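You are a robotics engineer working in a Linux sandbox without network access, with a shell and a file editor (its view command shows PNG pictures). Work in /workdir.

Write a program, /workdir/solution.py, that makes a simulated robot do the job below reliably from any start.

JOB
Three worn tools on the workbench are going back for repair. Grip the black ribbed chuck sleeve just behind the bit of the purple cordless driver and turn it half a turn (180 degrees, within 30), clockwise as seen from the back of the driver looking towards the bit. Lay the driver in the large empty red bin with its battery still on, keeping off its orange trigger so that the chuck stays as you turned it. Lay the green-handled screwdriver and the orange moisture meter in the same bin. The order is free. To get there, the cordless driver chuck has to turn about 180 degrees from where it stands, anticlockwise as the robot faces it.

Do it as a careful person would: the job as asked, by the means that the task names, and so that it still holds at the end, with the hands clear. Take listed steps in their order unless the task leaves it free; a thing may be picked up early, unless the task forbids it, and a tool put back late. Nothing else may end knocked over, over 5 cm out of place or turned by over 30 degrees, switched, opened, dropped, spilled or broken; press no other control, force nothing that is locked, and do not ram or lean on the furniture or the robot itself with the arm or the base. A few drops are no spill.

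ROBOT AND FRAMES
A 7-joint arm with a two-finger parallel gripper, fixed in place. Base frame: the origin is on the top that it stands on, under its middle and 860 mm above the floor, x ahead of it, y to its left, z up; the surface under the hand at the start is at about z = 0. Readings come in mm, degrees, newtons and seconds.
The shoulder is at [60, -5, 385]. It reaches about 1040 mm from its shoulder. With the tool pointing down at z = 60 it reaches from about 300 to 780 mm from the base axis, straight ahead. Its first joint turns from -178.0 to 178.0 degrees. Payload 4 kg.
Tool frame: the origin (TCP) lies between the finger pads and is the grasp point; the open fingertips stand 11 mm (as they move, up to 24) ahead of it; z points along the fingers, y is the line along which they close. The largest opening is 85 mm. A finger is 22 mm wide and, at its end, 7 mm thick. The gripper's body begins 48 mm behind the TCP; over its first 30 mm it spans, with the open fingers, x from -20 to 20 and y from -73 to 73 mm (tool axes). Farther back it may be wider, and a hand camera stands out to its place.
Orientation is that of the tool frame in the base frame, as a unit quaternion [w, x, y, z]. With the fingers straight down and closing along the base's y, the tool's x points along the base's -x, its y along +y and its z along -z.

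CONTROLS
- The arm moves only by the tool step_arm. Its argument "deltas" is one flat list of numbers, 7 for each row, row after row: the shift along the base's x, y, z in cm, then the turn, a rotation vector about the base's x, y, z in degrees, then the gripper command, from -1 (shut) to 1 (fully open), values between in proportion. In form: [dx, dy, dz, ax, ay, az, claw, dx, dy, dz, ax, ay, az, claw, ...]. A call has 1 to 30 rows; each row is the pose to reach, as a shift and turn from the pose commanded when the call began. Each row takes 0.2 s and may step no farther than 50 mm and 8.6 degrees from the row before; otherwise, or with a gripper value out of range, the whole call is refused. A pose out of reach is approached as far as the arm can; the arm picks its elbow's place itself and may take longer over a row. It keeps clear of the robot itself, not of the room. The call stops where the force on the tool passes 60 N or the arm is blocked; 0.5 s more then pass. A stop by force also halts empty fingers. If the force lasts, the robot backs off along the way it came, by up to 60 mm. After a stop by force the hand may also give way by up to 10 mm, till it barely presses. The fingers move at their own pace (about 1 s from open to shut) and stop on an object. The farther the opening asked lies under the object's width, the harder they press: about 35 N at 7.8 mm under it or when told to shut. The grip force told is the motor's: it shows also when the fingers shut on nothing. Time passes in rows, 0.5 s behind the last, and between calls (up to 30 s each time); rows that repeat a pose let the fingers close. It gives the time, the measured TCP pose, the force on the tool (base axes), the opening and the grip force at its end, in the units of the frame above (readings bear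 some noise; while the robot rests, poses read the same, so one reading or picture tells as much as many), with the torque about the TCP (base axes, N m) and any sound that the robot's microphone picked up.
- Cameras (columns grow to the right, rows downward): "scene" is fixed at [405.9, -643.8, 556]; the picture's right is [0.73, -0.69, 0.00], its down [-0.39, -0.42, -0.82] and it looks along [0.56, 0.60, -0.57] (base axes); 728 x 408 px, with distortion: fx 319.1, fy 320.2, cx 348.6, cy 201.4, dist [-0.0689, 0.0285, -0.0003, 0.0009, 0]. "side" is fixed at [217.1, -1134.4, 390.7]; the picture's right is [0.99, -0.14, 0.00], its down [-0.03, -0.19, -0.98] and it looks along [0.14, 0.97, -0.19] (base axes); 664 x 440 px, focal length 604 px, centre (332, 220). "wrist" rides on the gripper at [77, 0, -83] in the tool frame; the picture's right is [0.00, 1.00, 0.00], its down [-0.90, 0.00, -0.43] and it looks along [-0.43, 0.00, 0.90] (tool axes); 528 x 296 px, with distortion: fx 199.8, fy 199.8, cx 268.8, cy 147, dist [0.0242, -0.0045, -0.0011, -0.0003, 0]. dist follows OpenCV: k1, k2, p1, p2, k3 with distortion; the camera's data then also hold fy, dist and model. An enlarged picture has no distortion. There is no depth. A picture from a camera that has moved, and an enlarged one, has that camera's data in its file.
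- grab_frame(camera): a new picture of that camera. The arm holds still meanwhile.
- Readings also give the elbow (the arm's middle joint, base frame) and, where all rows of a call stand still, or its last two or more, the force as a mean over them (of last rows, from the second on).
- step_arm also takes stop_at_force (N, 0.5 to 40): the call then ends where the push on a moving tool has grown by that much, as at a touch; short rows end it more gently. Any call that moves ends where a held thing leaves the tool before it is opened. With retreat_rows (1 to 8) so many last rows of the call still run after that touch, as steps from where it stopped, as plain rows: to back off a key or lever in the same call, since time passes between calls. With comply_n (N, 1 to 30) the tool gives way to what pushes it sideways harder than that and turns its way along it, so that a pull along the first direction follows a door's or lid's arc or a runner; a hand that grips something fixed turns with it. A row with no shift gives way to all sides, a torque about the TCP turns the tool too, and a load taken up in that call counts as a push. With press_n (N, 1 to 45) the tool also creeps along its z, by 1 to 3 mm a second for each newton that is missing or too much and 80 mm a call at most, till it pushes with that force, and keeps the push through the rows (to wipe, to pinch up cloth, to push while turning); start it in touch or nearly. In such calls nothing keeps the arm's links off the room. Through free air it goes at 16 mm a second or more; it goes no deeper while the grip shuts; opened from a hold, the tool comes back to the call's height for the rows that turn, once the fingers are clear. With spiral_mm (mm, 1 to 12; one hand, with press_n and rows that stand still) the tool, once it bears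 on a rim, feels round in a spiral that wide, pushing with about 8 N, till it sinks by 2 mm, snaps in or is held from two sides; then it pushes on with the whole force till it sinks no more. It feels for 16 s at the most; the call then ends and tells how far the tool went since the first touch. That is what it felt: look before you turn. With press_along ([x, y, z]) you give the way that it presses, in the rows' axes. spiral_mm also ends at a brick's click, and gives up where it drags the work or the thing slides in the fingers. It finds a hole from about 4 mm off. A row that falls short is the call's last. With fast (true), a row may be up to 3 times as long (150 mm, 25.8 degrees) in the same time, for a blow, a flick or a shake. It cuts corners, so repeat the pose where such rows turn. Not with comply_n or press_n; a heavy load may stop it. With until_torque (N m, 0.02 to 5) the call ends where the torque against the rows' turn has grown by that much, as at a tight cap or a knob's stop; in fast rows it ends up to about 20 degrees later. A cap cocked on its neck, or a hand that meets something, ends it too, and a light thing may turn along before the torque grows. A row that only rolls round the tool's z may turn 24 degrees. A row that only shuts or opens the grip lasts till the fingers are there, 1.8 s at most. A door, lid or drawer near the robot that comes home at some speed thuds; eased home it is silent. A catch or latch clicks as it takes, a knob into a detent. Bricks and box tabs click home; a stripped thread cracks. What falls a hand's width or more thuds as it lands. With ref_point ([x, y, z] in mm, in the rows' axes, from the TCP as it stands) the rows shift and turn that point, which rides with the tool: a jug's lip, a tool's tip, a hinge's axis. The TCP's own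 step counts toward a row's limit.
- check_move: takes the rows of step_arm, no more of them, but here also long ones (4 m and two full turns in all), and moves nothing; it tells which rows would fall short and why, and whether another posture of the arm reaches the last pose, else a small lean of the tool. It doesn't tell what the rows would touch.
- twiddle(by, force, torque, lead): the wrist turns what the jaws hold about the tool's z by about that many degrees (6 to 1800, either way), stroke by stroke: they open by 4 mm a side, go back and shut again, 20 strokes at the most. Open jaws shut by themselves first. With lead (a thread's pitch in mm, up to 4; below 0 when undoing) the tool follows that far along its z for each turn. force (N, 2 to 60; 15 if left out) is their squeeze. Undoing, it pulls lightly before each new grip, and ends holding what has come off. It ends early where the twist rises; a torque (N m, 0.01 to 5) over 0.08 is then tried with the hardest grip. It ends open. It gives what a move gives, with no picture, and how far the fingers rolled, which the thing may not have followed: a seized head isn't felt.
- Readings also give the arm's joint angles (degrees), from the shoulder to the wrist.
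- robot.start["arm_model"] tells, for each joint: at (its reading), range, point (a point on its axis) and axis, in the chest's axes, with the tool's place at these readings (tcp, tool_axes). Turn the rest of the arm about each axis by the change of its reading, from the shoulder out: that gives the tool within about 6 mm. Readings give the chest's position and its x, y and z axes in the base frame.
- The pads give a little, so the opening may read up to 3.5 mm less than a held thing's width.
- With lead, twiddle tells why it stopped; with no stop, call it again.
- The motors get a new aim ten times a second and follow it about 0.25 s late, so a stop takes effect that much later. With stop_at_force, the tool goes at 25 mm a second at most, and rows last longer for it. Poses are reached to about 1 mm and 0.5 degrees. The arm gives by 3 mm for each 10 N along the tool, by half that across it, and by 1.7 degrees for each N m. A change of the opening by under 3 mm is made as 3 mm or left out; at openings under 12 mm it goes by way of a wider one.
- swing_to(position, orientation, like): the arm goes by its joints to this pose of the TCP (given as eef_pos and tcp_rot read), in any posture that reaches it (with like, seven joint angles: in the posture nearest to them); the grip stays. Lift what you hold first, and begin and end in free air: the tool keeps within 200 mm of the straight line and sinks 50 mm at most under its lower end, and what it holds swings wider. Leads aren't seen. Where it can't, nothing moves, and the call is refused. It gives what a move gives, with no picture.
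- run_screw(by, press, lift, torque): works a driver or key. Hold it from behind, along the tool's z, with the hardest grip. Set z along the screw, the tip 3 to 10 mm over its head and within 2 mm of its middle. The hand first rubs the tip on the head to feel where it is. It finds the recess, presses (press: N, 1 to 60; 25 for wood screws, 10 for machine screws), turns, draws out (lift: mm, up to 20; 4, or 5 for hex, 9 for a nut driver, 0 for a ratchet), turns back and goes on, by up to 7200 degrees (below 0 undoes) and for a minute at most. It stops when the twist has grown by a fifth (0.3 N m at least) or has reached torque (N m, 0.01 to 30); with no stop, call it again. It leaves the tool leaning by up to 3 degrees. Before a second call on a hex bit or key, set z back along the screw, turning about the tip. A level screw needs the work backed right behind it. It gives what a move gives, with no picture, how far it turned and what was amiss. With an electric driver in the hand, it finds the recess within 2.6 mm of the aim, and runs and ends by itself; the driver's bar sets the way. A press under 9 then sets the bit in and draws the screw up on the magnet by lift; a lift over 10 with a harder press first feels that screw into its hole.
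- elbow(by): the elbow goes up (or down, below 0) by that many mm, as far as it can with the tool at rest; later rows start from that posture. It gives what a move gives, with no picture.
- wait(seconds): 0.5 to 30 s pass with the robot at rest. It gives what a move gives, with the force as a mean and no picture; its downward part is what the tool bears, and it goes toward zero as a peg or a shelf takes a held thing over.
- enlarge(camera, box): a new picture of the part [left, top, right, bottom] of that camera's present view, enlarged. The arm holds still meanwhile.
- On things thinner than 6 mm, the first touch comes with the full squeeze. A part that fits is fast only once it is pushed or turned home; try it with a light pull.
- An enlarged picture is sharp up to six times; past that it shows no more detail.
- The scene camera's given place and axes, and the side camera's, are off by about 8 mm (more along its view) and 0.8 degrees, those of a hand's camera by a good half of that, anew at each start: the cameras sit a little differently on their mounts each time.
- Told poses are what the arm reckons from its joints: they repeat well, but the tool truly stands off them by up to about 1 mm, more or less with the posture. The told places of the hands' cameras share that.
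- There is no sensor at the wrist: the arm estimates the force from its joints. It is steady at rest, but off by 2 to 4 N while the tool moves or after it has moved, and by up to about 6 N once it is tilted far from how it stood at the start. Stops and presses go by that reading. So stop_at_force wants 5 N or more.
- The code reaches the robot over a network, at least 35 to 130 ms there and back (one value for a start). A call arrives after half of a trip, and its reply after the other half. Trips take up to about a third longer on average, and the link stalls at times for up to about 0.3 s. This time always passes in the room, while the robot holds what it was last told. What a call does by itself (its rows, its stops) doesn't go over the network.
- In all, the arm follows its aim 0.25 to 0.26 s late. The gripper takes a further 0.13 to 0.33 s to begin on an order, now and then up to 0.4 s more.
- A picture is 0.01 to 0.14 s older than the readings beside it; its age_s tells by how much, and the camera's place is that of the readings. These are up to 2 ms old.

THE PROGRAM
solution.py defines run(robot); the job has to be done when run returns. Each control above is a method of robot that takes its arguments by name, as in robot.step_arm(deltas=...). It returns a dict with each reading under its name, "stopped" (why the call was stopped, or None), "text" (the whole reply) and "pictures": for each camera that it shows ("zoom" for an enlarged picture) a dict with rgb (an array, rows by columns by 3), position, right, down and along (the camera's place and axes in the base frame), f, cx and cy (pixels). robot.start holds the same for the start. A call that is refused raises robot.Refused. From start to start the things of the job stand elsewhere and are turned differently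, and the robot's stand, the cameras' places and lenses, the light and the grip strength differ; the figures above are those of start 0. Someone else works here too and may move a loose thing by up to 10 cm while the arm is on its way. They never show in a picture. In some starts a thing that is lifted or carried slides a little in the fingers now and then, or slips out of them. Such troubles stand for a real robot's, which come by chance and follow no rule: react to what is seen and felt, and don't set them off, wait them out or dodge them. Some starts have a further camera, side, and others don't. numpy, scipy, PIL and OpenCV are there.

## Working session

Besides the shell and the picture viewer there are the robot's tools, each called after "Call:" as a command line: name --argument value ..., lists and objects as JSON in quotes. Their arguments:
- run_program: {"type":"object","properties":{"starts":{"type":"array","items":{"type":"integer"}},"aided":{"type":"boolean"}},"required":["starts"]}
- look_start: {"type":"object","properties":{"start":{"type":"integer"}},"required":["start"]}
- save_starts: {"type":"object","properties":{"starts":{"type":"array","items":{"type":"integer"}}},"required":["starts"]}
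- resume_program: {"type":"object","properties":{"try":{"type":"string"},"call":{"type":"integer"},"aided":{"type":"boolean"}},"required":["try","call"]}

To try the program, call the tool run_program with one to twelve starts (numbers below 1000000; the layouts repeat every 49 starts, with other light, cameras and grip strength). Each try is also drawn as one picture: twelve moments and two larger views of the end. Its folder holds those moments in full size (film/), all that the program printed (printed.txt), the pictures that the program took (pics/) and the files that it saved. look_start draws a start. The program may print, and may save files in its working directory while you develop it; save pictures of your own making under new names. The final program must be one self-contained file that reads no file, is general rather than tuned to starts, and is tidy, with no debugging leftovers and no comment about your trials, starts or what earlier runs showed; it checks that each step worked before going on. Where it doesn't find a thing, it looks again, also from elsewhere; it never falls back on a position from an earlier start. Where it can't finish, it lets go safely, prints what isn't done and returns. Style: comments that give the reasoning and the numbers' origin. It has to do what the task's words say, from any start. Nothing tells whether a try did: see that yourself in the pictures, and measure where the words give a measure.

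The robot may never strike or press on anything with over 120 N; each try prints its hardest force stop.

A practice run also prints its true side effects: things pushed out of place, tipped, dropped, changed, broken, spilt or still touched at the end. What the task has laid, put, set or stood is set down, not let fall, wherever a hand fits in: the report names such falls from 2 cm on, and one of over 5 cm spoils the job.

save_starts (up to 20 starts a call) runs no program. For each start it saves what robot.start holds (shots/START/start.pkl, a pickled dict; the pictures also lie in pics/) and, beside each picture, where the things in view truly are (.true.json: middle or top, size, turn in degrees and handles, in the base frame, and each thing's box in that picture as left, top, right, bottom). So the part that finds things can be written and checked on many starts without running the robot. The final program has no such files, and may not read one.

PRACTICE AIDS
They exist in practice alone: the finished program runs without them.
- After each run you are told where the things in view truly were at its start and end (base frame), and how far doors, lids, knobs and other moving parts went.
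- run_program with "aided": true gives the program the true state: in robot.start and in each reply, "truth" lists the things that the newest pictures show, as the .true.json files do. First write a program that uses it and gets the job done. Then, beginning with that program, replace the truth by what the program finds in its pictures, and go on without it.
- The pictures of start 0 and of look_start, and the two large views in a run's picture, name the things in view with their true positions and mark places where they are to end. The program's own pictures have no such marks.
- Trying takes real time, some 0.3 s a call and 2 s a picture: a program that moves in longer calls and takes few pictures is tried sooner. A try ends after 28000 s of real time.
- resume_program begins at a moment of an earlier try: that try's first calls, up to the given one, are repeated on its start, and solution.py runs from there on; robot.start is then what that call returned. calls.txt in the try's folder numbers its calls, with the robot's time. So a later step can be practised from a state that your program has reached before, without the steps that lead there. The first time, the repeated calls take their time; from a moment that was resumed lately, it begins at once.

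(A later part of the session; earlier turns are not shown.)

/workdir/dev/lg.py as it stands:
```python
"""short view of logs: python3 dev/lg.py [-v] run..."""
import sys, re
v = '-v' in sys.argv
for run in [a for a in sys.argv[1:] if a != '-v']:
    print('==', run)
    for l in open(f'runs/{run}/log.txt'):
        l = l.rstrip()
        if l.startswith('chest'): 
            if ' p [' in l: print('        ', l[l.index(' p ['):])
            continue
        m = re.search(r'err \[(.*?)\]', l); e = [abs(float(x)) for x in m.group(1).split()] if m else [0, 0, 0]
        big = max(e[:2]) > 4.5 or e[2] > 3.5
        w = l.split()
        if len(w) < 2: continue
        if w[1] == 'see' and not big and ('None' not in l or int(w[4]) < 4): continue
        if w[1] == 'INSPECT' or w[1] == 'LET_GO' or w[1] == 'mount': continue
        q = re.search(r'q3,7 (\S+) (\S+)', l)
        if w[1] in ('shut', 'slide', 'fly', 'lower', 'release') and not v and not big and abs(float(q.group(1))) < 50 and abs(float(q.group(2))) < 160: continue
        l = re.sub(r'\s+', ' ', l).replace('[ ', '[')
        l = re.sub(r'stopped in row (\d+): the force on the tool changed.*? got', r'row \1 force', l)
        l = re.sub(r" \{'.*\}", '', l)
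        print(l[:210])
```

Call:
run_program --starts '[1,3,5,7,9,10,16,24,35,37]' --aided true

```text
start 1: the program ran to its end; ended at 543 s after 192 calls; force stops 0; side effects: none; picture: runs/025_start1/film.png
truly, at the start (base frame, mm): cordless driver chuck middle [733.0, -168.0, 34.0], turned to -0.0 degrees (shut 0.0, open 360.0); cross screwdriver middle [153.0, -206.0, 15.0], turned -24.0 degrees; bad parts bin top [605.0, -605.0, 4.0], turned 26.0 degrees; cordless driver middle [850.0, -189.0, 34.0], turned 135.0 degrees; moisture meter middle [709.0, -307.0, 14.0], turned 13.0 degrees; battery pack middle [615.0, 92.0, 84.0], turned -45.0 degrees; treated block middle [403.0, -7.0, 19.0], turned -44.0 degrees; battery charger plug middle [820.0, 141.0, 200.0], turned -45.0 degrees; pine block middle [325.0, -85.0, 19.0], turned -44.0 degrees; switch box middle [361.0, 148.0, 35.0], turned -55.0 degrees; battery charger cord middle [780.0, 134.0, 55.0]; box of wood screws middle [849.0, 42.0, 30.0], turned -47.0 degrees; duplex receptacle middle [240.0, 28.0, 13.0], turned -40.0 degrees; cordless driver trigger middle [820.0, -185.0, 34.0], slid to -0.0 (shut 0.0, open 8.0); cordless driver direction switch middle [774.0, -273.0, 40.0], turned to 0.0 degrees (shut 0.0, open 50.0); square outlet box middle [516.0, 332.0, 20.0], turned -39.0 degrees
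truly, at the end (base frame, mm): cordless driver chuck middle [591.0, -511.0, 38.0], turned to 177.1 degrees (shut 0.0, open 360.0); cross screwdriver middle [678.0, -662.0, 19.0], turned -107.0 degrees; bad parts bin top [592.0, -606.0, 4.0], turned 27.0 degrees; cordless driver middle [532.0, -615.0, 38.0], turned 26.0 degrees; moisture meter middle [636.0, -554.0, 18.0], turned -43.0 degrees; cordless driver direction switch middle [478.0, -516.0, 44.0], turned to 0.0 degrees (shut 0.0, open 50.0); moisture meter power switch middle [608.0, -583.0, 48.0], turned to -0.0 degrees (shut 0.0, open 50.0); cordless driver trigger middle [547.0, -588.0, 38.0], slid to -0.0 (shut 0.0, open 8.0); parts bin middle [592.0, -606.0, 35.0], turned 27.0 degrees; battery pack middle [582.0, -727.0, 38.0], turned 26.0 degrees; black screw middle [795.0, -506.0, 102.0], slid to 0.0 (shut 0.0, open 25.0); brass screw middle [838.0, -548.0, 102.0], slid to 0.0 (shut 0.0, open 25.0); first nail middle [852.0, -463.0, 102.0], slid to 0.0 (shut 0.0, open 25.0); zinc screw middle [880.0, -590.0, 102.0], slid to 0.0 (shut 0.0, open 25.0); second nail middle [909.0, -520.0, 102.0], slid to 0.0 (shut 0.0, open 25.0)
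truly, parts that move: cordless driver chuck turns from 0 (shut) to 360 (open) degrees: -0 at the start, -0 to 177.3 on the way, 177.1 at the end; cordless driver trigger slides from 0 (shut) to 8 (open) mm: -0 at the start, -0 to -0 on the way, -0 at the end; cordless driver direction switch turns from 0 (shut) to 50 (open) degrees: 0 at the start, 0 to 0 on the way, 0 at the end; black screw slides from 0 (shut) to 25 (open) mm: 0 at the start, 0 to 0 on the way, 0 at the end; brass screw slides from 0 (shut) to 25 (open) mm: 0 at the start, 0 to 0 on the way, 0 at the end; moisture meter power switch turns from 0 (shut) to 50 (open) degrees: -0 at the start, -0 to -0 on the way, -0 at the end; second nail slides from 0 (shut) to 25 (open) mm: 0 at the start, 0 to 0 on the way, 0 at the end; first nail slides from 0 (shut) to 25 (open) mm: 0 at the start, 0 to 0 on the way, 0 at the end
Done: the chuck is turned and all three tools lie in the bin.

start 3: the program ran to its end; ended at 431 s after 168 calls; force stops 0; side effects: pack came off; picture: runs/025_start3/film.png
truly, at the start (base frame, mm): cordless driver chuck middle [132.0, 698.0, 34.0], turned to -0.0 degrees (shut 0.0, open 360.0); cross screwdriver middle [197.0, 218.0, 15.0], turned 40.0 degrees; bad parts bin top [520.0, 520.0, 4.0], turned -142.0 degrees; cordless driver middle [154.0, 815.0, 34.0], turned -135.0 degrees; moisture meter middle [315.0, 409.0, 14.0], turned 52.0 degrees; moisture meter power switch middle [347.0, 384.0, 44.0], turned to -0.0 degrees (shut 0.0, open 50.0)
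truly, at the end (base frame, mm): cordless driver chuck middle [112.0, 539.0, 28.0], turned to -0.3 degrees (shut 0.0, open 360.0); cross screwdriver middle [562.0, 575.0, 19.0], turned 94.0 degrees; bad parts bin top [523.0, 505.0, 4.0], turned -141.0 degrees; cordless driver middle [132.0, 656.0, 33.0], turned -134.0 degrees; moisture meter middle [639.0, 479.0, 18.0], turned -11.0 degrees; parts bin middle [523.0, 505.0, 35.0], turned -141.0 degrees; moisture meter power switch middle [631.0, 439.0, 48.0], turned to -0.0 degrees (shut 0.0, open 50.0); black screw middle [470.0, 760.0, 102.0], slid to 0.0 (shut 0.0, open 25.0); cordless driver direction switch middle [217.0, 581.0, 39.0], turned to 0.0 degrees (shut 0.0, open 50.0); brass screw middle [513.0, 803.0, 102.0], slid to 0.0 (shut 0.0, open 25.0); first nail middle [428.0, 817.0, 102.0], slid to 0.0 (shut 0.0, open 25.0)
truly, parts that move: cordless driver chuck turns from 0 (shut) to 360 (open) degrees: -0 at the start, -0.3 to -0 on the way, -0.3 at the end; moisture meter power switch turns from 0 (shut) to 50 (open) degrees: -0 at the start, -0 to -0 on the way, -0 at the end; black screw slides from 0 (shut) to 25 (open) mm: 0 at the start, 0 to 0 on the way, 0 at the end; brass screw slides from 0 (shut) to 25 (open) mm: 0 at the start, 0 to 0 on the way, 0 at the end; first nail slides from 0 (shut) to 25 (open) mm: 0 at the start, 0 to 0 on the way, 0 at the end; zinc screw slides from 0 (shut) to 25 (open) mm: 0 at the start, 0 to 0 on the way, 0 at the end; second nail slides from 0 (shut) to 25 (open) mm: 0 at the start, 0 to 0 on the way, 0 at the end; cordless driver direction switch turns from 0 (shut) to 50 (open) degrees: 0 at the start, 0 to 0 on the way, 0 at the end
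Looking again: the meter does not show under the hand as it should.
Giving up: the battery was heard coming off the driver.
Not done: the driver is not laid in the bin; the chuck is turned by 0 of 180 degrees; the battery is off.

start 5: the program ran to its end; ended at 534 s after 208 calls; force stops 0; side effects: none; picture: runs/025_start5/film.png
truly, at the start (base frame, mm): cordless driver chuck middle [637.0, 400.0, 34.0], turned to -0.0 degrees (shut 0.0, open 360.0); cross screwdriver middle [465.0, -26.0, 15.0], turned -63.0 degrees; bad parts bin top [779.0, -40.0, 4.0], turned -92.0 degrees; cordless driver middle [735.0, 467.0, 34.0], turned 180.0 degrees; moisture meter middle [524.0, 335.0, 14.0], turned 119.0 degrees
truly, at the end (base frame, mm): cordless driver chuck middle [692.0, 15.0, 38.0], turned to 179.4 degrees (shut 0.0, open 360.0); cross screwdriver middle [831.0, 44.0, 19.0], turned 144.0 degrees; bad parts bin top [771.0, -35.0, 4.0], turned -92.0 degrees; cordless driver middle [756.0, -86.0, 38.0], turned 88.0 degrees; moisture meter middle [760.0, 27.0, 18.0], turned -138.0 degrees; cordless driver direction switch middle [643.0, -86.0, 44.0], turned to 0.0 degrees (shut 0.0, open 50.0); cordless driver trigger middle [738.0, -60.0, 38.0], slid to -0.0 (shut 0.0, open 8.0); moisture meter power switch middle [733.0, 58.0, 48.0], turned to -0.0 degrees (shut 0.0, open 50.0); parts bin middle [771.0, -35.0, 35.0], turned -92.0 degrees; battery pack middle [877.0, -96.0, 38.0], turned 88.0 degrees; black screw middle [920.0, 205.0, 102.0], slid to 0.0 (shut 0.0, open 25.0); brass screw middle [980.0, 205.0, 102.0], slid to 0.0 (shut 0.0, open 25.0); first nail middle [930.0, 275.0, 102.0], slid to 0.0 (shut 0.0,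 open 25.0)
truly, parts that move: cordless driver chuck turns from 0 (shut) to 360 (open) degrees: -0 at the start, -0.6 to 179.4 on the way, 179.4 at the end; black screw slides from 0 (shut) to 25 (open) mm: 0 at the start, 0 to 0 on the way, 0 at the end; brass screw slides from 0 (shut) to 25 (open) mm: 0 at the start, 0 to 0 on the way, 0 at the end; first nail slides from 0 (shut) to 25 (open) mm: 0 at the start, 0 to 0 on the way, 0 at the end; zinc screw slides from 0 (shut) to 25 (open) mm: 0 at the start, 0 to 0 on the way, 0 at the end; second nail slides from 0 (shut) to 25 (open) mm: 0 at the start, 0 to 0 on the way, 0 at the end; cordless driver direction switch turns from 0 (shut) to 50 (open) degrees: 0 at the start, 0 to 0 on the way, 0 at the end; moisture meter power switch turns from 0 (shut) to 50 (open) degrees: -0 at the start, -0 to -0 on the way, -0 at the end
Looking again: the arm stopped at [568. 254.  98.]: stopped in row 12: the held thing left the tool; the commanded pose is now the measured one.
Done: the chuck is turned and all three tools lie in the bin.

start 7: the program ran to its end; ended at 575 s after 214 calls; force stops 0; side effects: none; picture: runs/025_start7/film.png
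truly, at the start (base frame, mm): cordless driver chuck middle [637.0, 400.0, 34.0], turned to -0.0 degrees (shut 0.0, open 360.0); cross screwdriver middle [355.0, 13.0, 15.0], turned 161.0 degrees; bad parts bin top [919.0, -11.0, 4.0], turned -109.0 degrees; cordless driver middle [735.0, 467.0, 34.0], turned 180.0 degrees; moisture meter middle [568.0, 185.0, 14.0], turned -20.0 degrees; moisture meter power switch middle [554.0, 147.0, 44.0], turned to -0.0 degrees (shut 0.0, open 50.0)
truly, at the end (base frame, mm): cordless driver chuck middle [841.0, 50.0, 38.0], turned to 178.3 degrees (shut 0.0, open 360.0); cross screwdriver middle [994.0, 35.0, 19.0], turned 128.0 degrees; bad parts bin top [909.0, -19.0, 4.0], turned -107.0 degrees; cordless driver middle [880.0, -63.0, 38.0], turned 74.0 degrees; moisture meter middle [915.0, 44.0, 18.0], turned -154.0 degrees; cordless driver direction switch middle [770.0, -37.0, 44.0], turned to 0.0 degrees (shut 0.0, open 50.0); cordless driver trigger middle [869.0, -34.0, 38.0], slid to -0.0 (shut 0.0, open 8.0); moisture meter power switch middle [896.0, 81.0, 48.0], turned to -0.0 degrees (shut 0.0, open 50.0); parts bin middle [909.0, -19.0, 35.0], turned -107.0 degrees; black screw middle [920.0, 205.0, 102.0], slid to 0.0 (shut 0.0, open 25.0); battery pack middle [996.0, -100.0, 38.0], turned 74.0 degrees; brass screw middle [980.0, 205.0, 102.0], slid to 0.0 (shut 0.0, open 25.0); zinc screw middle [1040.0, 205.0, 102.0], slid to 0.0 (shut 0.0, open 25.0); first nail middle [930.0, 275.0, 102.0], slid to 0.0 (shut 0.0, open 25.0); second nail middle [1010.0, 275.0, 102.0], slid to 0.0 (shut 0.0, open 25.0); green deck screw middle [1100.0, 205.0, 77.0], slid to 24.5 (shut 0.0, open 25.0)
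truly, parts that move: cordless driver chuck turns from 0 (shut) to 360 (open) degrees: -0 at the start, -0.3 to 178.3 on the way, 178.3 at the end; moisture meter power switch turns from 0 (shut) to 50 (open) degrees: -0 at the start, -0 to -0 on the way, -0 at the end; black screw slides from 0 (shut) to 25 (open) mm: 0 at the start, 0 to 0 on the way, 0 at the end; cordless driver direction switch turns from 0 (shut) to 50 (open) degrees: 0 at the start, 0 to 0 on the way, 0 at the end; brass screw slides from 0 (shut) to 25 (open) mm: 0 at the start, 0 to 0 on the way, 0 at the end; zinc screw slides from 0 (shut) to 25 (open) mm: 0 at the start, 0 to 0 on the way, 0 at the end; second nail slides from 0 (shut) to 25 (open) mm: 0 at the start, 0 to 0 on the way, 0 at the end; first nail slides from 0 (shut) to 25 (open) mm: 0 at the start, 0 to 0 on the way, 0 at the end
Looking again: the meter does not show under the hand as it should.
Done: the chuck is turned and all three tools lie in the bin.

start 9: the program ran to its end; ended at 1016 s after 480 calls; force stops 0; side effects: none; picture: runs/025_start9/film.png
truly, at the start (base frame, mm): cordless driver chuck middle [400.0, -537.0, 34.0], turned to -0.0 degrees (shut 0.0, open 360.0); cross screwdriver middle [14.0, -508.0, 15.0], turned -150.0 degrees; bad parts bin top [-1.0, -745.0, 4.0], turned 90.0 degrees; cordless driver middle [467.0, -635.0, 34.0], turned 90.0 degrees; moisture meter middle [73.0, -250.0, 14.0], turned -175.0 degrees; cordless driver direction switch middle [355.0, -640.0, 40.0], turned to 0.0 degrees (shut 0.0, open 50.0); moisture meter power switch middle [69.0, -210.0, 44.0], turned to -0.0 degrees (shut 0.0, open 50.0); black screw middle [205.0, -820.0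, 102.0], slid to 0.0 (shut 0.0, open 25.0); pine block middle [170.0, -190.0, 19.0], turned -89.0 degrees; first nail middle [275.0, -830.0, 102.0], slid to 0.0 (shut 0.0, open 25.0)
truly, at the end (base frame, mm): cordless driver chuck middle [400.0, -537.0, 34.0], turned to -0.0 degrees (shut 0.0, open 360.0); cross screwdriver middle [16.0, -818.0, 19.0], turned -37.0 degrees; bad parts bin top [-11.0, -737.0, 4.0], turned 89.0 degrees; cordless driver middle [467.0, -635.0, 34.0], turned 90.0 degrees; moisture meter middle [33.0, -275.0, 14.0], turned -173.0 degrees; parts bin middle [-11.0, -737.0, 35.0], turned 89.0 degrees; black screw middle [205.0, -820.0, 102.0], slid to 0.0 (shut 0.0, open 25.0); brass screw middle [205.0, -880.0, 102.0], slid to 0.0 (shut 0.0, open 25.0); first nail middle [275.0, -830.0, 102.0], slid to 0.0 (shut 0.0, open 25.0); zinc screw middle [205.0, -940.0, 102.0], slid to 0.0 (shut 0.0, open 25.0); second nail middle [275.0, -910.0, 102.0], slid to 0.0 (shut 0.0, open 25.0); cordless driver direction switch middle [355.0, -640.0, 40.0], turned to 0.0 degrees (shut 0.0, open 50.0)
truly, parts that move: cordless driver chuck turns from 0 (shut) to 360 (open) degrees: -0 at the start, -0 to -0 on the way, -0 at the end; cordless driver direction switch turns from 0 (shut) to 50 (open) degrees: 0 at the start, 0 to 0 on the way, 0 at the end; moisture meter power switch turns from 0 (shut) to 50 (open) degrees: -0 at the start, -0 to -0 on the way, -0 at the end; black screw slides from 0 (shut) to 25 (open) mm: 0 at the start, 0 to 0 on the way, 0 at the end; first nail slides from 0 (shut) to 25 (open) mm: 0 at the start, 0 to 0 on the way, 0 at the end; brass screw slides from 0 (shut) to 25 (open) mm: 0 at the start, 0 to 0 on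 the way, 0 at the end; second nail slides from 0 (shut) to 25 (open) mm: 0 at the start, 0 to 0 on the way, 0 at the end; cordless driver trigger slides from 0 (shut) to 8 (open) mm: -0 at the start, -0 to -0 on the way, -0 at the end
Looking again: the meter met something 64 mm above its place.
Looking again: the meter met something 65 mm above its place.
Looking again: the meter met something 64 mm above its place.
Looking again: the meter met something 63 mm above its place.
Looking again: the meter met something 66 mm above its place.
Looking again: the meter met something 63 mm above its place.
Looking again: the meter met something 64 mm above its place.
Looking again: the meter met something 63 mm above its place.
Looking again: the meter met something 63 mm above its place.
Looking again: the meter met something 65 mm above its place.
Looking again: the meter met something 63 mm above its place.
Looking again: the meter met something 64 mm above its place.
Looking again: the meter met something 64 mm above its place.
Looking again: the meter met something 63 mm above its place.
Looking again: the meter met something 63 mm above its place.
Giving up: too many steps went wrong.
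Not done: the meter is not laid in the bin; the driver is not laid in the bin; the chuck is turned by 0 of 180 degrees.

start 10: the program ran to its end; ended at 437 s after 165 calls; force stops 0; side effects: none; picture: runs/025_start10/film.png
truly, at the start (base frame, mm): cordless driver chuck middle [537.0, 400.0, 34.0], turned to -0.0 degrees (shut 0.0, open 360.0); cross screwdriver middle [327.0, -44.0, 15.0], turned 120.0 degrees; bad parts bin top [644.0, 8.0, 4.0], turned 54.0 degrees; cordless driver middle [635.0, 467.0, 34.0], turned 180.0 degrees; moisture meter middle [440.0, 360.0, 14.0], turned 134.0 degrees; moisture meter power switch middle [470.0, 389.0, 44.0], turned to -0.0 degrees (shut 0.0, open 50.0); cordless driver direction switch middle [640.0, 354.0, 40.0], turned to 0.0 degrees (shut 0.0, open 50.0); parts bin middle [644.0, 8.0, 35.0], turned 54.0 degrees; black screw middle [820.0, 205.0, 102.0], slid to 0.0 (shut 0.0, open 25.0); cordless driver trigger middle [610.0, 449.0, 34.0], slid to -0.0 (shut 0.0, open 8.0); pine block middle [190.0, 170.0, 19.0], turned 1.0 degrees; first nail middle [830.0, 275.0, 102.0], slid to 0.0 (shut 0.0, open 25.0); treated block middle [190.0, 280.0, 19.0], turned 1.0 degrees; brass screw middle [880.0, 205.0, 102.0], slid to 0.0 (shut 0.0, open 25.0); battery pack middle [270.0, 500.0, 84.0], turned 0.0 degrees
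truly, at the end (base frame, mm): cordless driver chuck middle [608.0, 93.0, 38.0], turned to 176.7 degrees (shut 0.0, open 360.0); cross screwdriver middle [746.0, -3.0, 19.0], turned -80.0 degrees; bad parts bin top [644.0, 8.0, 4.0], turned 54.0 degrees; cordless driver middle [595.0, -25.0, 38.0], turned 49.0 degrees; moisture meter middle [662.0, 81.0, 18.0], turned 163.0 degrees; cordless driver direction switch middle [506.0, 45.0, 44.0], turned to 0.0 degrees (shut 0.0, open 50.0); cordless driver trigger middle [597.0, 6.0, 38.0], slid to -0.0 (shut 0.0, open 8.0); parts bin middle [644.0, 8.0, 35.0], turned 54.0 degrees; moisture meter power switch middle [674.0, 120.0, 48.0], turned to -0.0 degrees (shut 0.0, open 50.0); battery pack middle [684.0, -108.0, 38.0], turned 49.0 degrees; black screw middle [820.0, 205.0, 102.0], slid to 0.0 (shut 0.0, open 25.0); first nail middle [830.0, 275.0, 102.0], slid to 0.0 (shut 0.0, open 25.0)
truly, parts that move: cordless driver chuck turns from 0 (shut) to 360 (open) degrees: -0 at the start, -0.4 to 176.8 on the way, 176.7 at the end; moisture meter power switch turns from 0 (shut) to 50 (open) degrees: -0 at the start, -0 to -0 on the way, -0 at the end; cordless driver direction switch turns from 0 (shut) to 50 (open) degrees: 0 at the start, 0 to 0 on the way, 0 at the end; black screw slides from 0 (shut) to 25 (open) mm: 0 at the start, 0 to 0 on the way, 0 at the end; cordless driver trigger slides from 0 (shut) to 8 (open) mm: -0 at the start, -0 to -0 on the way, -0 at the end; first nail slides from 0 (shut) to 25 (open) mm: 0 at the start, 0 to 0 on the way, 0 at the end; brass screw slides from 0 (shut) to 25 (open) mm: 0 at the start, 0 to 0 on the way, 0 at the end; second nail slides from 0 (shut) to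 25 (open) mm: 0 at the start, 0 to 0 on the way, 0 at the end
Looking again: the meter met something 56 mm above its place.
Done: the chuck is turned and all three tools lie in the bin.

start 16: the program ran to its end; ended at 466 s after 180 calls; force stops 0; side effects: none; picture: runs/025_start16/film.png
truly, at the start (base frame, mm): cordless driver chuck middle [587.0, 400.0, 34.0], turned to -0.0 degrees (shut 0.0, open 360.0); cross screwdriver middle [447.0, 139.0, 15.0], turned -65.0 degrees; bad parts bin top [712.0, -26.0, 4.0], turned 98.0 degrees; cordless driver middle [685.0, 467.0, 34.0], turned 180.0 degrees; moisture meter middle [645.0, 243.0, 14.0], turned -69.0 degrees; moisture meter power switch middle [607.0, 228.0, 44.0], turned to -0.0 degrees (shut 0.0, open 50.0); cordless driver direction switch middle [690.0, 354.0, 40.0], turned to 0.0 degrees (shut 0.0, open 50.0); cordless driver trigger middle [660.0, 449.0, 34.0], slid to -0.0 (shut 0.0, open 8.0); black screw middle [870.0, 205.0, 102.0], slid to 0.0 (shut 0.0, open 25.0); first nail middle [880.0, 275.0, 102.0], slid to 0.0 (shut 0.0, open 25.0); battery pack middle [320.0, 500.0, 84.0], turned 0.0 degrees; treated block middle [240.0, 280.0, 19.0], turned 1.0 degrees; brass screw middle [930.0, 205.0, 102.0], slid to 0.0 (shut 0.0, open 25.0); parts bin middle [712.0, -26.0, 35.0], turned 98.0 degrees; pine block middle [240.0, 170.0, 19.0], turned 1.0 degrees; battery pack middle [690.0, 589.0, 34.0], turned 180.0 degrees
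truly, at the end (base frame, mm): cordless driver chuck middle [604.0, 0.0, 38.0], turned to 178.6 degrees (shut 0.0, open 360.0); cross screwdriver middle [746.0, 52.0, 19.0], turned 153.0 degrees; bad parts bin top [698.0, -37.0, 4.0], turned 98.0 degrees; cordless driver middle [686.0, -86.0, 38.0], turned 99.0 degrees; moisture meter middle [679.0, 24.0, 18.0], turned -129.0 degrees; moisture meter power switch middle [648.0, 50.0, 48.0], turned to -0.0 degrees (shut 0.0, open 50.0); cordless driver trigger middle [664.0, -64.0, 38.0], slid to -0.0 (shut 0.0, open 8.0); cordless driver direction switch middle [576.0, -109.0, 44.0], turned to 0.0 degrees (shut 0.0, open 50.0); parts bin middle [698.0, -37.0, 35.0], turned 98.0 degrees; battery pack middle [807.0, -72.0, 38.0], turned 99.0 degrees; black screw middle [870.0, 205.0, 102.0], slid to 0.0 (shut 0.0, open 25.0); brass screw middle [930.0, 205.0, 102.0], slid to 0.0 (shut 0.0, open 25.0)
truly, parts that move: cordless driver chuck turns from 0 (shut) to 360 (open) degrees: -0 at the start, -0.7 to 179.5 on the way, 178.6 at the end; moisture meter power switch turns from 0 (shut) to 50 (open) degrees: -0 at the start, -0 to -0 on the way, -0 at the end; cordless driver direction switch turns from 0 (shut) to 50 (open) degrees: 0 at the start, 0 to 0 on the way, 0 at the end; cordless driver trigger slides from 0 (shut) to 8 (open) mm: -0 at the start, -0 to -0 on the way, -0 at the end; black screw slides from 0 (shut) to 25 (open) mm: 0 at the start, 0 to 0 on the way, 0 at the end; first nail slides from 0 (shut) to 25 (open) mm: 0 at the start, 0 to 0 on the way, 0 at the end; brass screw slides from 0 (shut) to 25 (open) mm: 0 at the start, 0 to 0 on the way, 0 at the end; zinc screw slides from 0 (shut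) to 25 (open) mm: 0 at the start, 0 to 0 on the way, 0 at the end
Done: the chuck is turned and all three tools lie in the bin.

start 24: the program ran to its end; ended at 624 s after 199 calls; force stops 0; side effects: none; picture: runs/025_start24/film.png
truly, at the start (base frame, mm): cordless driver chuck middle [769.0, -203.0, 34.0], turned to -0.0 degrees (shut 0.0, open 360.0); cross screwdriver middle [174.0, -218.0, 15.0], turned -86.0 degrees; bad parts bin top [660.0, -687.0, 4.0], turned -141.0 degrees; cordless driver middle [885.0, -225.0, 34.0], turned 135.0 degrees; moisture meter middle [769.0, -353.0, 14.0], turned 46.0 degrees; battery pack middle [651.0, 57.0, 84.0], turned -45.0 degrees; switch box middle [396.0, 113.0, 35.0], turned -55.0 degrees; work light power switch middle [348.0, 285.0, 94.0], turned to -0.0 degrees (shut 0.0, open 50.0); treated block middle [438.0, -42.0, 19.0], turned -44.0 degrees; wire nut middle [277.0, 129.0, 17.0], turned -55.0 degrees; duplex receptacle middle [276.0, -7.0, 13.0], turned -40.0 degrees; pine block middle [361.0, -120.0, 19.0], turned -44.0 degrees; battery charger plug middle [856.0, 106.0, 200.0], turned -45.0 degrees; square outlet box middle [552.0, 297.0, 20.0], turned -39.0 degrees; wire nut middle [236.0, 136.0, 17.0], turned 45.0 degrees; wire nut middle [216.0, 73.0, 17.0], turned -35.0 degrees
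truly, at the end (base frame, mm): cordless driver chuck middle [629.0, -597.0, 38.0], turned to 178.4 degrees (shut 0.0, open 360.0); cross screwdriver middle [743.0, -724.0, 19.0], turned -96.0 degrees; bad parts bin top [647.0, -691.0, 4.0], turned -141.0 degrees; cordless driver middle [593.0, -710.0, 38.0], turned 37.0 degrees; moisture meter middle [681.0, -623.0, 18.0], turned 149.0 degrees; cordless driver direction switch middle [520.0, -623.0, 44.0], turned to 0.0 degrees (shut 0.0, open 50.0); cordless driver trigger middle [601.0, -680.0, 38.0], slid to -0.0 (shut 0.0, open 8.0); moisture meter power switch middle [702.0, -588.0, 48.0], turned to -0.0 degrees (shut 0.0, open 50.0); parts bin middle [647.0, -691.0, 35.0], turned -141.0 degrees; black screw middle [831.0, -541.0, 102.0], slid to 0.0 (shut 0.0, open 25.0); battery pack middle [663.0, -809.0, 38.0], turned 37.0 degrees; brass screw middle [873.0, -583.0, 102.0], slid to 0.0 (shut 0.0, open 25.0); first nail middle [887.0, -499.0, 102.0], slid to 0.0 (shut 0.0, open 25.0); zinc screw middle [916.0, -626.0, 102.0], slid to 0.0 (shut 0.0, open 25.0); second nail middle [944.0, -555.0, 102.0], slid to 0.0 (shut 0.0, open 25.0)
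truly, parts that move: cordless driver chuck turns from 0 (shut) to 360 (open) degrees: -0 at the start, -0.6 to 178.8 on the way, 178.4 at the end; work light power switch turns from 0 (shut) to 50 (open) degrees: -0 at the start, -0 to -0 on the way, -0 at the end; cordless driver direction switch turns from 0 (shut) to 50 (open) degrees: 0 at the start, 0 to 0 on the way, 0 at the end; moisture meter power switch turns from 0 (shut) to 50 (open) degrees: -0 at the start, -0 to -0 on the way, -0 at the end; cordless driver trigger slides from 0 (shut) to 8 (open) mm: -0 at the start, -0 to -0 on the way, -0 at the end; black screw slides from 0 (shut) to 25 (open) mm: 0 at the start, 0 to 0 on the way, 0 at the end; brass screw slides from 0 (shut) to 25 (open) mm: 0 at the start, 0 to 0 on the way, 0 at the end; zinc screw slides from 0 (shut) to 25 (open) mm: 0 at the start, 0 to 0 on the way, 0 at the end
Looking again: the screwdriver does not show under the hand as it should.
Done: the chuck is turned and all three tools lie in the bin.

start 35: the program ran to its end; ended at 752 s after 261 calls; force stops 0; side effects: none; picture: runs/025_start35/film.png
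truly, at the start (base frame, mm): cordless driver chuck middle [400.0, -687.0, 34.0], turned to -0.0 degrees (shut 0.0, open 360.0); cross screwdriver middle [61.0, -259.0, 15.0], turned 75.0 degrees; bad parts bin top [-1.0, -895.0, 4.0], turned 90.0 degrees; cordless driver middle [468.0, -785.0, 34.0], turned 90.0 degrees; moisture meter middle [66.0, -608.0, 14.0], turned 141.0 degrees; moisture meter power switch middle [92.0, -576.0, 44.0], turned to -0.0 degrees (shut 0.0, open 50.0)
truly, at the end (base frame, mm): cordless driver chuck middle [75.0, -930.0, 38.0], turned to 177.7 degrees (shut 0.0, open 360.0); cross screwdriver middle [-72.0, -957.0, 19.0], turned -35.0 degrees; bad parts bin top [-11.0, -881.0, 4.0], turned 90.0 degrees; cordless driver middle [7.0, -833.0, 38.0], turned -89.0 degrees; moisture meter middle [1.0, -941.0, 18.0], turned 44.0 degrees; cordless driver trigger middle [25.0, -858.0, 38.0], slid to -0.0 (shut 0.0, open 8.0); cordless driver direction switch middle [120.0, -827.0, 44.0], turned to 0.0 degrees (shut 0.0, open 50.0); battery pack middle [-115.0, -829.0, 38.0], turned -89.0 degrees; parts bin middle [-11.0, -881.0, 35.0], turned 90.0 degrees; moisture meter power switch middle [29.0, -970.0, 48.0], turned to -0.0 degrees (shut 0.0, open 50.0); black screw middle [205.0, -970.0, 102.0], slid to 0.0 (shut 0.0, open 25.0); brass screw middle [205.0, -1030.0, 102.0], slid to 0.0 (shut 0.0, open 25.0); first nail middle [275.0, -980.0, 102.0], slid to 0.0 (shut 0.0, open 25.0); zinc screw middle [205.0, -1090.0, 102.0], slid to 0.0 (shut 0.0, open 25.0); second nail middle [275.0, -1060.0, 102.0], slid to 0.0 (shut 0.0, open 25.0)
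truly, parts that move: cordless driver chuck turns from 0 (shut) to 360 (open) degrees: -0 at the start, -0.6 to 177.7 on the way, 177.7 at the end; moisture meter power switch turns from 0 (shut) to 50 (open) degrees: -0 at the start, -0 to -0 on the way, -0 at the end; black screw slides from 0 (shut) to 25 (open) mm: 0 at the start, 0 to 0 on the way, 0 at the end; first nail slides from 0 (shut) to 25 (open) mm: 0 at the start, 0 to 0 on the way, 0 at the end; brass screw slides from 0 (shut) to 25 (open) mm: 0 at the start, 0 to 0 on the way, 0 at the end; cordless driver direction switch turns from 0 (shut) to 50 (open) degrees: 0 at the start, 0 to 0 on the way, 0 at the end; cordless driver trigger slides from 0 (shut) to 8 (open) mm: -0 at the start, -0 to -0 on the way, -0 at the end; work light power switch turns from 0 (shut) to 50 (open) degrees: -0 at the start, -0 to -0 on the way, -0 at the end
Looking again: the arm stopped at [  50. -309.  134.]: stopped in row 7: the held thing left the tool; the commanded pose is now the measured one.
Looking again: the arm stopped at [  11. -442.  115.]: stopped in row 13: the held thing left the tool; the commanded pose is now the measured one.
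Done: the chuck is turned and all three tools lie in the bin.

start 37: the program ran to its end; ended at 551 s after 180 calls; force stops 0; side effects: none; picture: runs/025_start37/film.png
truly, at the start (base frame, mm): cordless driver chuck middle [687.0, 400.0, 34.0], turned to -0.0 degrees (shut 0.0, open 360.0); cross screwdriver middle [355.0, -58.0, 15.0], turned -166.0 degrees; bad parts bin top [863.0, -6.0, 4.0], turned 84.0 degrees; cordless driver middle [785.0, 467.0, 34.0], turned 180.0 degrees; moisture meter middle [521.0, 290.0, 14.0], turned 142.0 degrees; switch box middle [200.0, 360.0, 35.0], turned -10.0 degrees; battery pack middle [420.0, 500.0, 84.0], turned 0.0 degrees; work light power switch middle [45.0, 448.0, 94.0], turned to -0.0 degrees (shut 0.0, open 50.0); treated block middle [340.0, 280.0, 19.0], turned 1.0 degrees; wire nut middle [105.0, 286.0, 17.0], turned -10.0 degrees; duplex receptacle middle [200.0, 190.0, 13.0], turned 5.0 degrees; pine block middle [340.0, 170.0, 19.0], turned 1.0 degrees; wire nut middle [101.0, 204.0, 17.0], turned 10.0 degrees; square outlet box middle [180.0, 600.0, 20.0], turned 6.0 degrees; moisture meter power switch middle [546.0, 322.0, 44.0], turned to -0.0 degrees (shut 0.0, open 50.0); battery charger plug middle [530.0, 680.0, 200.0], turned 0.0 degrees
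truly, at the end (base frame, mm): cordless driver chuck middle [764.0, 37.0, 38.0], turned to 179.0 degrees (shut 0.0, open 360.0); cross screwdriver middle [922.0, 59.0, 19.0], turned 141.0 degrees; bad parts bin top [852.0, -15.0, 4.0], turned 86.0 degrees; cordless driver middle [827.0, -64.0, 38.0], turned 87.0 degrees; moisture meter middle [838.0, 51.0, 18.0], turned -140.0 degrees; cordless driver direction switch middle [714.0, -64.0, 44.0], turned to 0.0 degrees (shut 0.0, open 50.0); cordless driver trigger middle [810.0, -38.0, 38.0], slid to -0.0 (shut 0.0, open 8.0); moisture meter power switch middle [812.0, 82.0, 48.0], turned to -0.0 degrees (shut 0.0, open 50.0); parts bin middle [852.0, -15.0, 35.0], turned 86.0 degrees; battery pack middle [948.0, -75.0, 38.0], turned 87.0 degrees; black screw middle [970.0, 205.0, 102.0], slid to 0.0 (shut 0.0, open 25.0); brass screw middle [1030.0, 205.0, 102.0], slid to 0.0 (shut 0.0, open 25.0); first nail middle [980.0, 275.0, 102.0], slid to 0.0 (shut 0.0, open 25.0); zinc screw middle [1090.0, 205.0, 102.0], slid to 0.0 (shut 0.0, open 25.0)
truly, parts that move: cordless driver chuck turns from 0 (shut) to 360 (open) degrees: -0 at the start, -0.7 to 179 on the way, 179 at the end; work light power switch turns from 0 (shut) to 50 (open) degrees: -0 at the start, -0 to -0 on the way, -0 at the end; moisture meter power switch turns from 0 (shut) to 50 (open) degrees: -0 at the start, -0 to -0 on the way, -0 at the end; cordless driver direction switch turns from 0 (shut) to 50 (open) degrees: 0 at the start, 0 to 0 on the way, 0 at the end; cordless driver trigger slides from 0 (shut) to 8 (open) mm: -0 at the start, -0 to -0 on the way, -0 at the end; black screw slides from 0 (shut) to 25 (open) mm: 0 at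 the start, 0 to 0 on the way, 0 at the end; brass screw slides from 0 (shut) to 25 (open) mm: 0 at the start, 0 to 0 on the way, 0 at the end; zinc screw slides from 0 (shut) to 25 (open) mm: 0 at the start, 0 to 0 on the way, 0 at the end
Done: the chuck is turned and all three tools lie in the bin.
```

```bash
cd /workdir; python3 dev/lg.py -v 025_start3 | tail -22; python3 dev/lg.py -v 025_start9 | head -24; python3 dev/lg.py 025_start10; sed -n 118,140p runs/025_start3/calls.txt | tr '\n' ';'
```

```text
 237 shut p [165.7 191.3 29.4] att [39.2 -13. -0.1] F [-0.8, -0.6, 1.1] gap 33.5 q3,7 -16 -87 M [0.1, 0.19, 0.01] err [-2.2 -0.7 -1. ] z15 tilt0
 237 slide p [165.7 191.3 29.4] att [39.2 -13. -0.1] F [-0.8, -0.6, 1.1] gap 33.5 q3,7 -16 -87 M [0.1, 0.19, 0.01] err [-1.5 -1.4 -0.5] z15 tilt0
 249 fly p [524.6 474. 96.8] att [92. -13. -0.1] F [-0.9, -0.1, -0.3] gap 33.5 q3,7 -46 30 M [-0.17, 0.03, 0.07] err [-2.3 -1.5 4.4] z112 tilt34
 249 see screwdriver pic 31 None
 254 lower p [524.3 476.5 33.9] att [92.6 -12.8 -0.3] F [-0.7, 2.5, 4.9] gap 33.1 q3,7 -46 30 M [-0.03, 0.23, 0.14] err [-3. -1.8 -2.1] z23 tilt4
 257 release p [524.4 476.4 33.9] att [92.6 -12.8 -0.2] F [0.0, -0.1, 0.2] gap 46.4 q3,7 -46 30 M [0.01, 0.29, 0.09]
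 269 CARRY #113 score 13 meter spot [8 0] az 0 lean 0 open 76 way 1 to [195.8 384.5 143. ] target [597.9 422.9 79.8]
 290 shut p [192.4 390.2 25. ] att [142.3 0. 0.3] F [-0.6, 1.0, -0.4] gap 56.2 q3,7 -1 70 M [0.08, 0.38, 0.05] err [-3.2 -0.2 0.5] z14 tilt0
 290 slide p [192.4 390.2 25. ] att [142.3 0. 0.3] F [-0.6, 1.0, -0.4] gap 56.2 q3,7 -1 70 M [0.08, 0.38, 0.05] err [-3.6 -2.1 0.5] z14 tilt0
 300 fly p [597.5 430.6 105.7] att [79.7 -0.2 -0.1] F [0.9, -0.6, -1.3] gap 56.2 q3,7 14 47 M [0.23, 0.18, 0.03] err [-3.8 -1.4 -0.1] z95 tilt0
 306 lower p [597.7 431. 29. ] att [79.4 0.1 0.1] F [0.0, 0.7, 1.4] gap 56.2 q3,7 13 47 M [0.15, 0.15, -0.01] err [-3.1 -1.2 0.9] z18 tilt0
 308 release p [597.6 431. 28. ] att [79.4 0.1 0.1] F [0.1, -0.5, 0.3] gap 70.6 q3,7 13 47 M [0.2, 0.2, -0.13]
 318 DRAG #136 score 25 driver spot [110 85] az 0 lean 0 open 57 way 2 to [133.8 677.5 -134.8] target None
 330 shut p [136.6 701.9 42.1] att [-134.5 -0.2 -0.4] F [-0.2, -0.6, 0.6] gap 37.8 q3,7 -15 137 M [0.2, 0.07, 0.04] err [-1.3 2.4 0.2] z34 tilt90
 390 HEARD heard: pop #150
 390 slide p [116.4 544.2 41.9] att [-134.4 -0.5 0.1] F [0.9, 1.5, -0.6] gap 37.8 q3,7 -12 128 M [0.37, 0.13, -0.1] err [-0.5 3.1 -0.2] z33 tilt90
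 392 release p [116.6 544. 42.3] att [-134.5 0.2 0.4] F [-0.7, -1.4, -0.5] gap 57.3 q3,7 -12 128 M [0.3, -0.01, -0.16]
 404 DRAG #157 score 24 bin spot [148. 46.7] az 90 lean 0 open 30 way 2 to [521.1 504.2 -141.2] target None
 416 shut p [394.6 319.8 75.3] att [-51.1 0.3 0.3] F [-1.1, -1.9, 0.4] gap 3.9 q3,7 43 -48 M [0.21, 0.26, -0.07] err [0.1 0.5 -0.2]
 421 slide p [436.2 376.3 77.2] att [-51.4 -0.1 -0. ] F [-1.6, -1.9, -0.9] gap 3.9 q3,7 45 -58 M [0.29, 0.12, -0.18] err [1.2 -0.3 -0.5]
 423 release p [436.3 376.2 76.9] att [-51.4 -0.1 -0. ] F [-0.5, -1.0, -0.8] gap 30.0 q3,7 45 -58 M [0.27, 0.06, -0.1]
 431 END turned 0.4486947262227372 true -0.3 home [520.1 518.7 -141.8] cpu 44
== 025_start9
 0 SURVEY #0
 7 see bin pic 0 [6.1 -741.3 -91. ] err [3.7 -7.1 -1. ]
 7 see driver pic 0 [493.2 -644.3 90. ] err [4.7 -8.2 -0. ] z34 tilt90
 76 WORK PLACE 33.23505352284329 [-27.9 -630.7 -90. ] [3] 4s
 76 CARRY #37 score 25 screwdriver spot [15 0] az 0 lean 0 open 54 way 1 to [64.6 -478.5 -150.5] target [64.6 -388.5 -180.5]
 109 shut p [52.9 -483.9 27.1] att [-150.7 0.2 0.2] F [1.4, 2.4, 2.5] gap 33.6 q3,7 -4 -67 M [-0.3, 0.11, 0.12] err [-3.2 -0.3 -1.5] z15 tilt0
 109 slide p [52.9 -483.9 27.1] att [-150.7 0.2 0.2] F [1.4, 2.4, 2.5] gap 33.6 q3,7 -4 -67 M [-0.3, 0.11, 0.12] err [-2.8 -1.1 -1. ] z15 tilt0
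 114 fly p [50.2 -388.6 47.1] att [178.7 0.1 0.1] F [-0.1, 0.6, -0.8] gap 33.6 q3,7 2 -85 M [0.13, 0.0, 0.08] err [-3.2 -0.6 -0.6] z35 tilt0
 117 lower p [51.8 -390.4 26.9] att [178.1 0. -0.1] F [-0.4, 1.3, 4.0] gap 33.6 q3,7 1 -85 M [-0.07, 0.06, 0.22] err [-2. -2.9 -0.5] z15 tilt0
 120 release p [51.7 -390.4 26.9] att [178.1 0. -0.1] F [-0.2, 1.3, 1.0] gap 46.5 q3,7 1 -85 M [-0.08, 0.11, 0.22]
 130 DRAG #57 score 24 bin spot [-148. -46.7] az 270 lean 0 open 30 way 2 to [-27.9 -630.7 -90. ] target None
 142 shut p [-45.1 -596.3 76.6] att [179.7 -0.3 -0. ] F [0.5, -0.4, 0.7] gap 3.9 q3,7 1 -79 M [0.09, 0.09, 0.28] err [1.3 -1.1 0. ]
 147 slide p [-73.5 -483.8 76.3] att [179.5 -0.1 0.1] F [1.3, -1.1, -0.1] gap 3.9 q3,7 0 -74 M [0.1, 0.15, 0.11] err [1.5 -1.7 -0. ]
 149 release p [-73.5 -483.8 76.3] att [179.5 -0.1 0.1] F [1.3, -0.6, -0.4] gap 30.0 q3,7 0 -74 M [0.11, 0.26, 0.1]
 160 CARRY #70 score 25 screwdriver spot [15 0] az 0 lean 0 open 54 way 1 to [64.3 -389.6 179. ] target [-53.2 -674.9 -36.5]
 171 shut p [50.7 -389.7 27.3] att [178.4 0.2 0. ] F [0.0, 0.4, 0.6] gap 33.3 q3,7 1 -88 M [-0.08, 0.1, 0.16] err [-2.8 -0.4 -1.5] z15 tilt0
 171 slide p [50.7 -389.7 27.3] att [178.4 0.2 0. ] F [0.0, 0.4, 0.6] gap 33.3 q3,7 1 -88 M [-0.08, 0.1, 0.16] err [-2. -1.2 -0.5] z15 tilt0
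 183 fly p [-40.4 -682.4 94.2] att [-37.9 -0.3 0.4] F [0.2, 1.4, -0.6] gap 33.3 q3,7 -34 48 M [-0.03, 0.1, 0.1] err [-2.3 -1.1 -0.8] z82 tilt1
 188 lower p [-40.2 -685.9 31.3] att [-37.9 0.5 0. ] F [-0.5, 2.2, 2.8] gap 33.3 q3,7 -34 48 M [-0.25, -0.03, 0.13] err [-5.4 -0.2 -0.3] z19 tilt0
 190 release p [-40.3 -685.7 30. ] att [-37.8 0.1 -0.1] F [-0.4, 0.7, 0.0] gap 46.5 q3,7 -34 48 M [0.08, 0.03, 0.13]
 202 CARRY #91 score -1 meter spot [38 0] az 0 lean -13 open 66 way 1 to [74.2 -249.4 -85.5] target [14.2 -279.4 -85.5]
 219 shut p [75.1 -286.6 25.7] att [-85.4 -12.8 0. ] F [0.8, -0.2, 0.0] gap 56.1 q3,7 -16 -38 M [0.15, 0.09, 0.07] err [-3. 0.8 -0.5] z14 tilt0
 219 slide p [75.1 -286.6 25.7] att [-85.4 -12.8 0. ] F [0.8, -0.2, 0.0] gap 56.1 q3,7 -16 -38 M [0.15, 0.09, 0.07] err [-3.8 0. -0.5] z14 tilt0
== 025_start10
 0 SURVEY #0
 10 see driver pic 0 [652.1 490.7 -179.3] err [-3.1 -5.7 0.7] z34 tilt90
 82 WORK PLACE 52.5 [643.2 9. 54.2] [1] 4s
 82 CARRY #38 score 20 screwdriver spot [34 0] az 0 lean 0 open 54 way 1 to [354.4 -92.2 118.4] target [735.7 56.8 -80.8]
 153 CARRY #58 score 21 meter spot [24 0] az 180 lean 0 open 76 way 4 to [403. 325.2 -135.6] target [661.6 78.5 -106.8]
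 181 stop: row 4 force p [654.5, 57.8, 85.5] F [-0.4, 0.7, -3.2] q [-15.4, 68.3, -46.3, 71.2, 50.1, 60.5, 37.8] gap 56.0
 195 stop: row 5 force p [386.5, 310.6, 29.1] F [0.0, 0.1, -3.7] q [25.2, 58.5, -27.8, 104.8, 51.8, 30.3, -43.3] gap 56.0
 195 TROUBLE the meter met something 56 mm above its place
 213 CARRY #86 score 21 meter spot [24 0] az 180 lean 0 open 76 way 1 to [406.1 327.1 -135.6] target [661.6 78.5 -106.8]
 252 DRAG #106 score 24 driver spot [110 85] az 0 lean 0 open 57 way 2 to [586. 435.5 -179.8] target None
 301 TURN_CHUCK #120
 349 CARRY #140 score 12 driver spot [0 -2] az 84 lean -12 open 72 way 6 to [520.4 390.7 -179.9] target [596.8 -50.1 50.2]
 361 see driver pic 35 [592.1 443.1 -179.7] err [-6.2 -2.2 0.9] z34 tilt90
 396 slide p [516.9 388.9 37.5] att [-96.9 -11.9 0.1] F [3.5, -2.2, -2.3] gap 44.1 q3,7 41 -86 M [0.6, -0.04, 0.18] turned 180 true 176.7 err [-6.3 -1.9 0.4] z34 tilt90
 415 fly p [600.6 -44.9 116.5] att [133.2 -12.2 -0.2] F [-1.4, -0.9, -17.9] gap 44.1 q3,7 2 120 M [0.05, -0.1, 0.15] turned 180 true 176.7 err [-7.1 -1.2 0.5] z113 tilt90
 415 see driver pic 36 [596.8 -47. 49.9] err [-4.9 0.3 0.5] z113 tilt90
 415 see bin pic 36 [639. 14.6 52.3] err [2.4 8. -1.7]
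 423 lower p [601.7 -48. 41.7] att [133.2 -12.1 -0.2] F [-0.9, 0.3, -6.5] gap 44.1 q3,7 5 121 M [-0.27, 0.64, 0.18] turned 180 true 176.7 err [-5.3 0.6 0.9] z38 tilt90
 437 END turned 179.90658134558862 true 176.7 home None cpu 42
118 283.5 s step_arm;119 285.5 s step_arm;120 285.6 s grab_frame;121 288.1 s step_arm;122 290.3 s step_arm;123 290.4 s grab_frame;124 291.9 s step_arm;125 298.6 s step_arm;126 300.2 s step_arm;127 300.3 s grab_frame;128 301.4 s step_arm;129 304.8 s step_arm;130 306.4 s step_arm;131 308.4 s step_arm;132 310.6 s step_arm;133 313.9 s step_arm;134 314.0 s grab_frame;135 318.3 s step_arm;136 318.5 s grab_frame;137 322.8 s step_arm;138 324.7 s step_arm;139 324.8 s grab_frame;140 327.9 s step_arm;Traceback (most recent call last):
  File "/workdir/dev/lg.py", line 22, in <module>
    print(l[:210])
    ~~~~~^^^^^^^^^
BrokenPipeError: [Errno 32] Broken pipe
```

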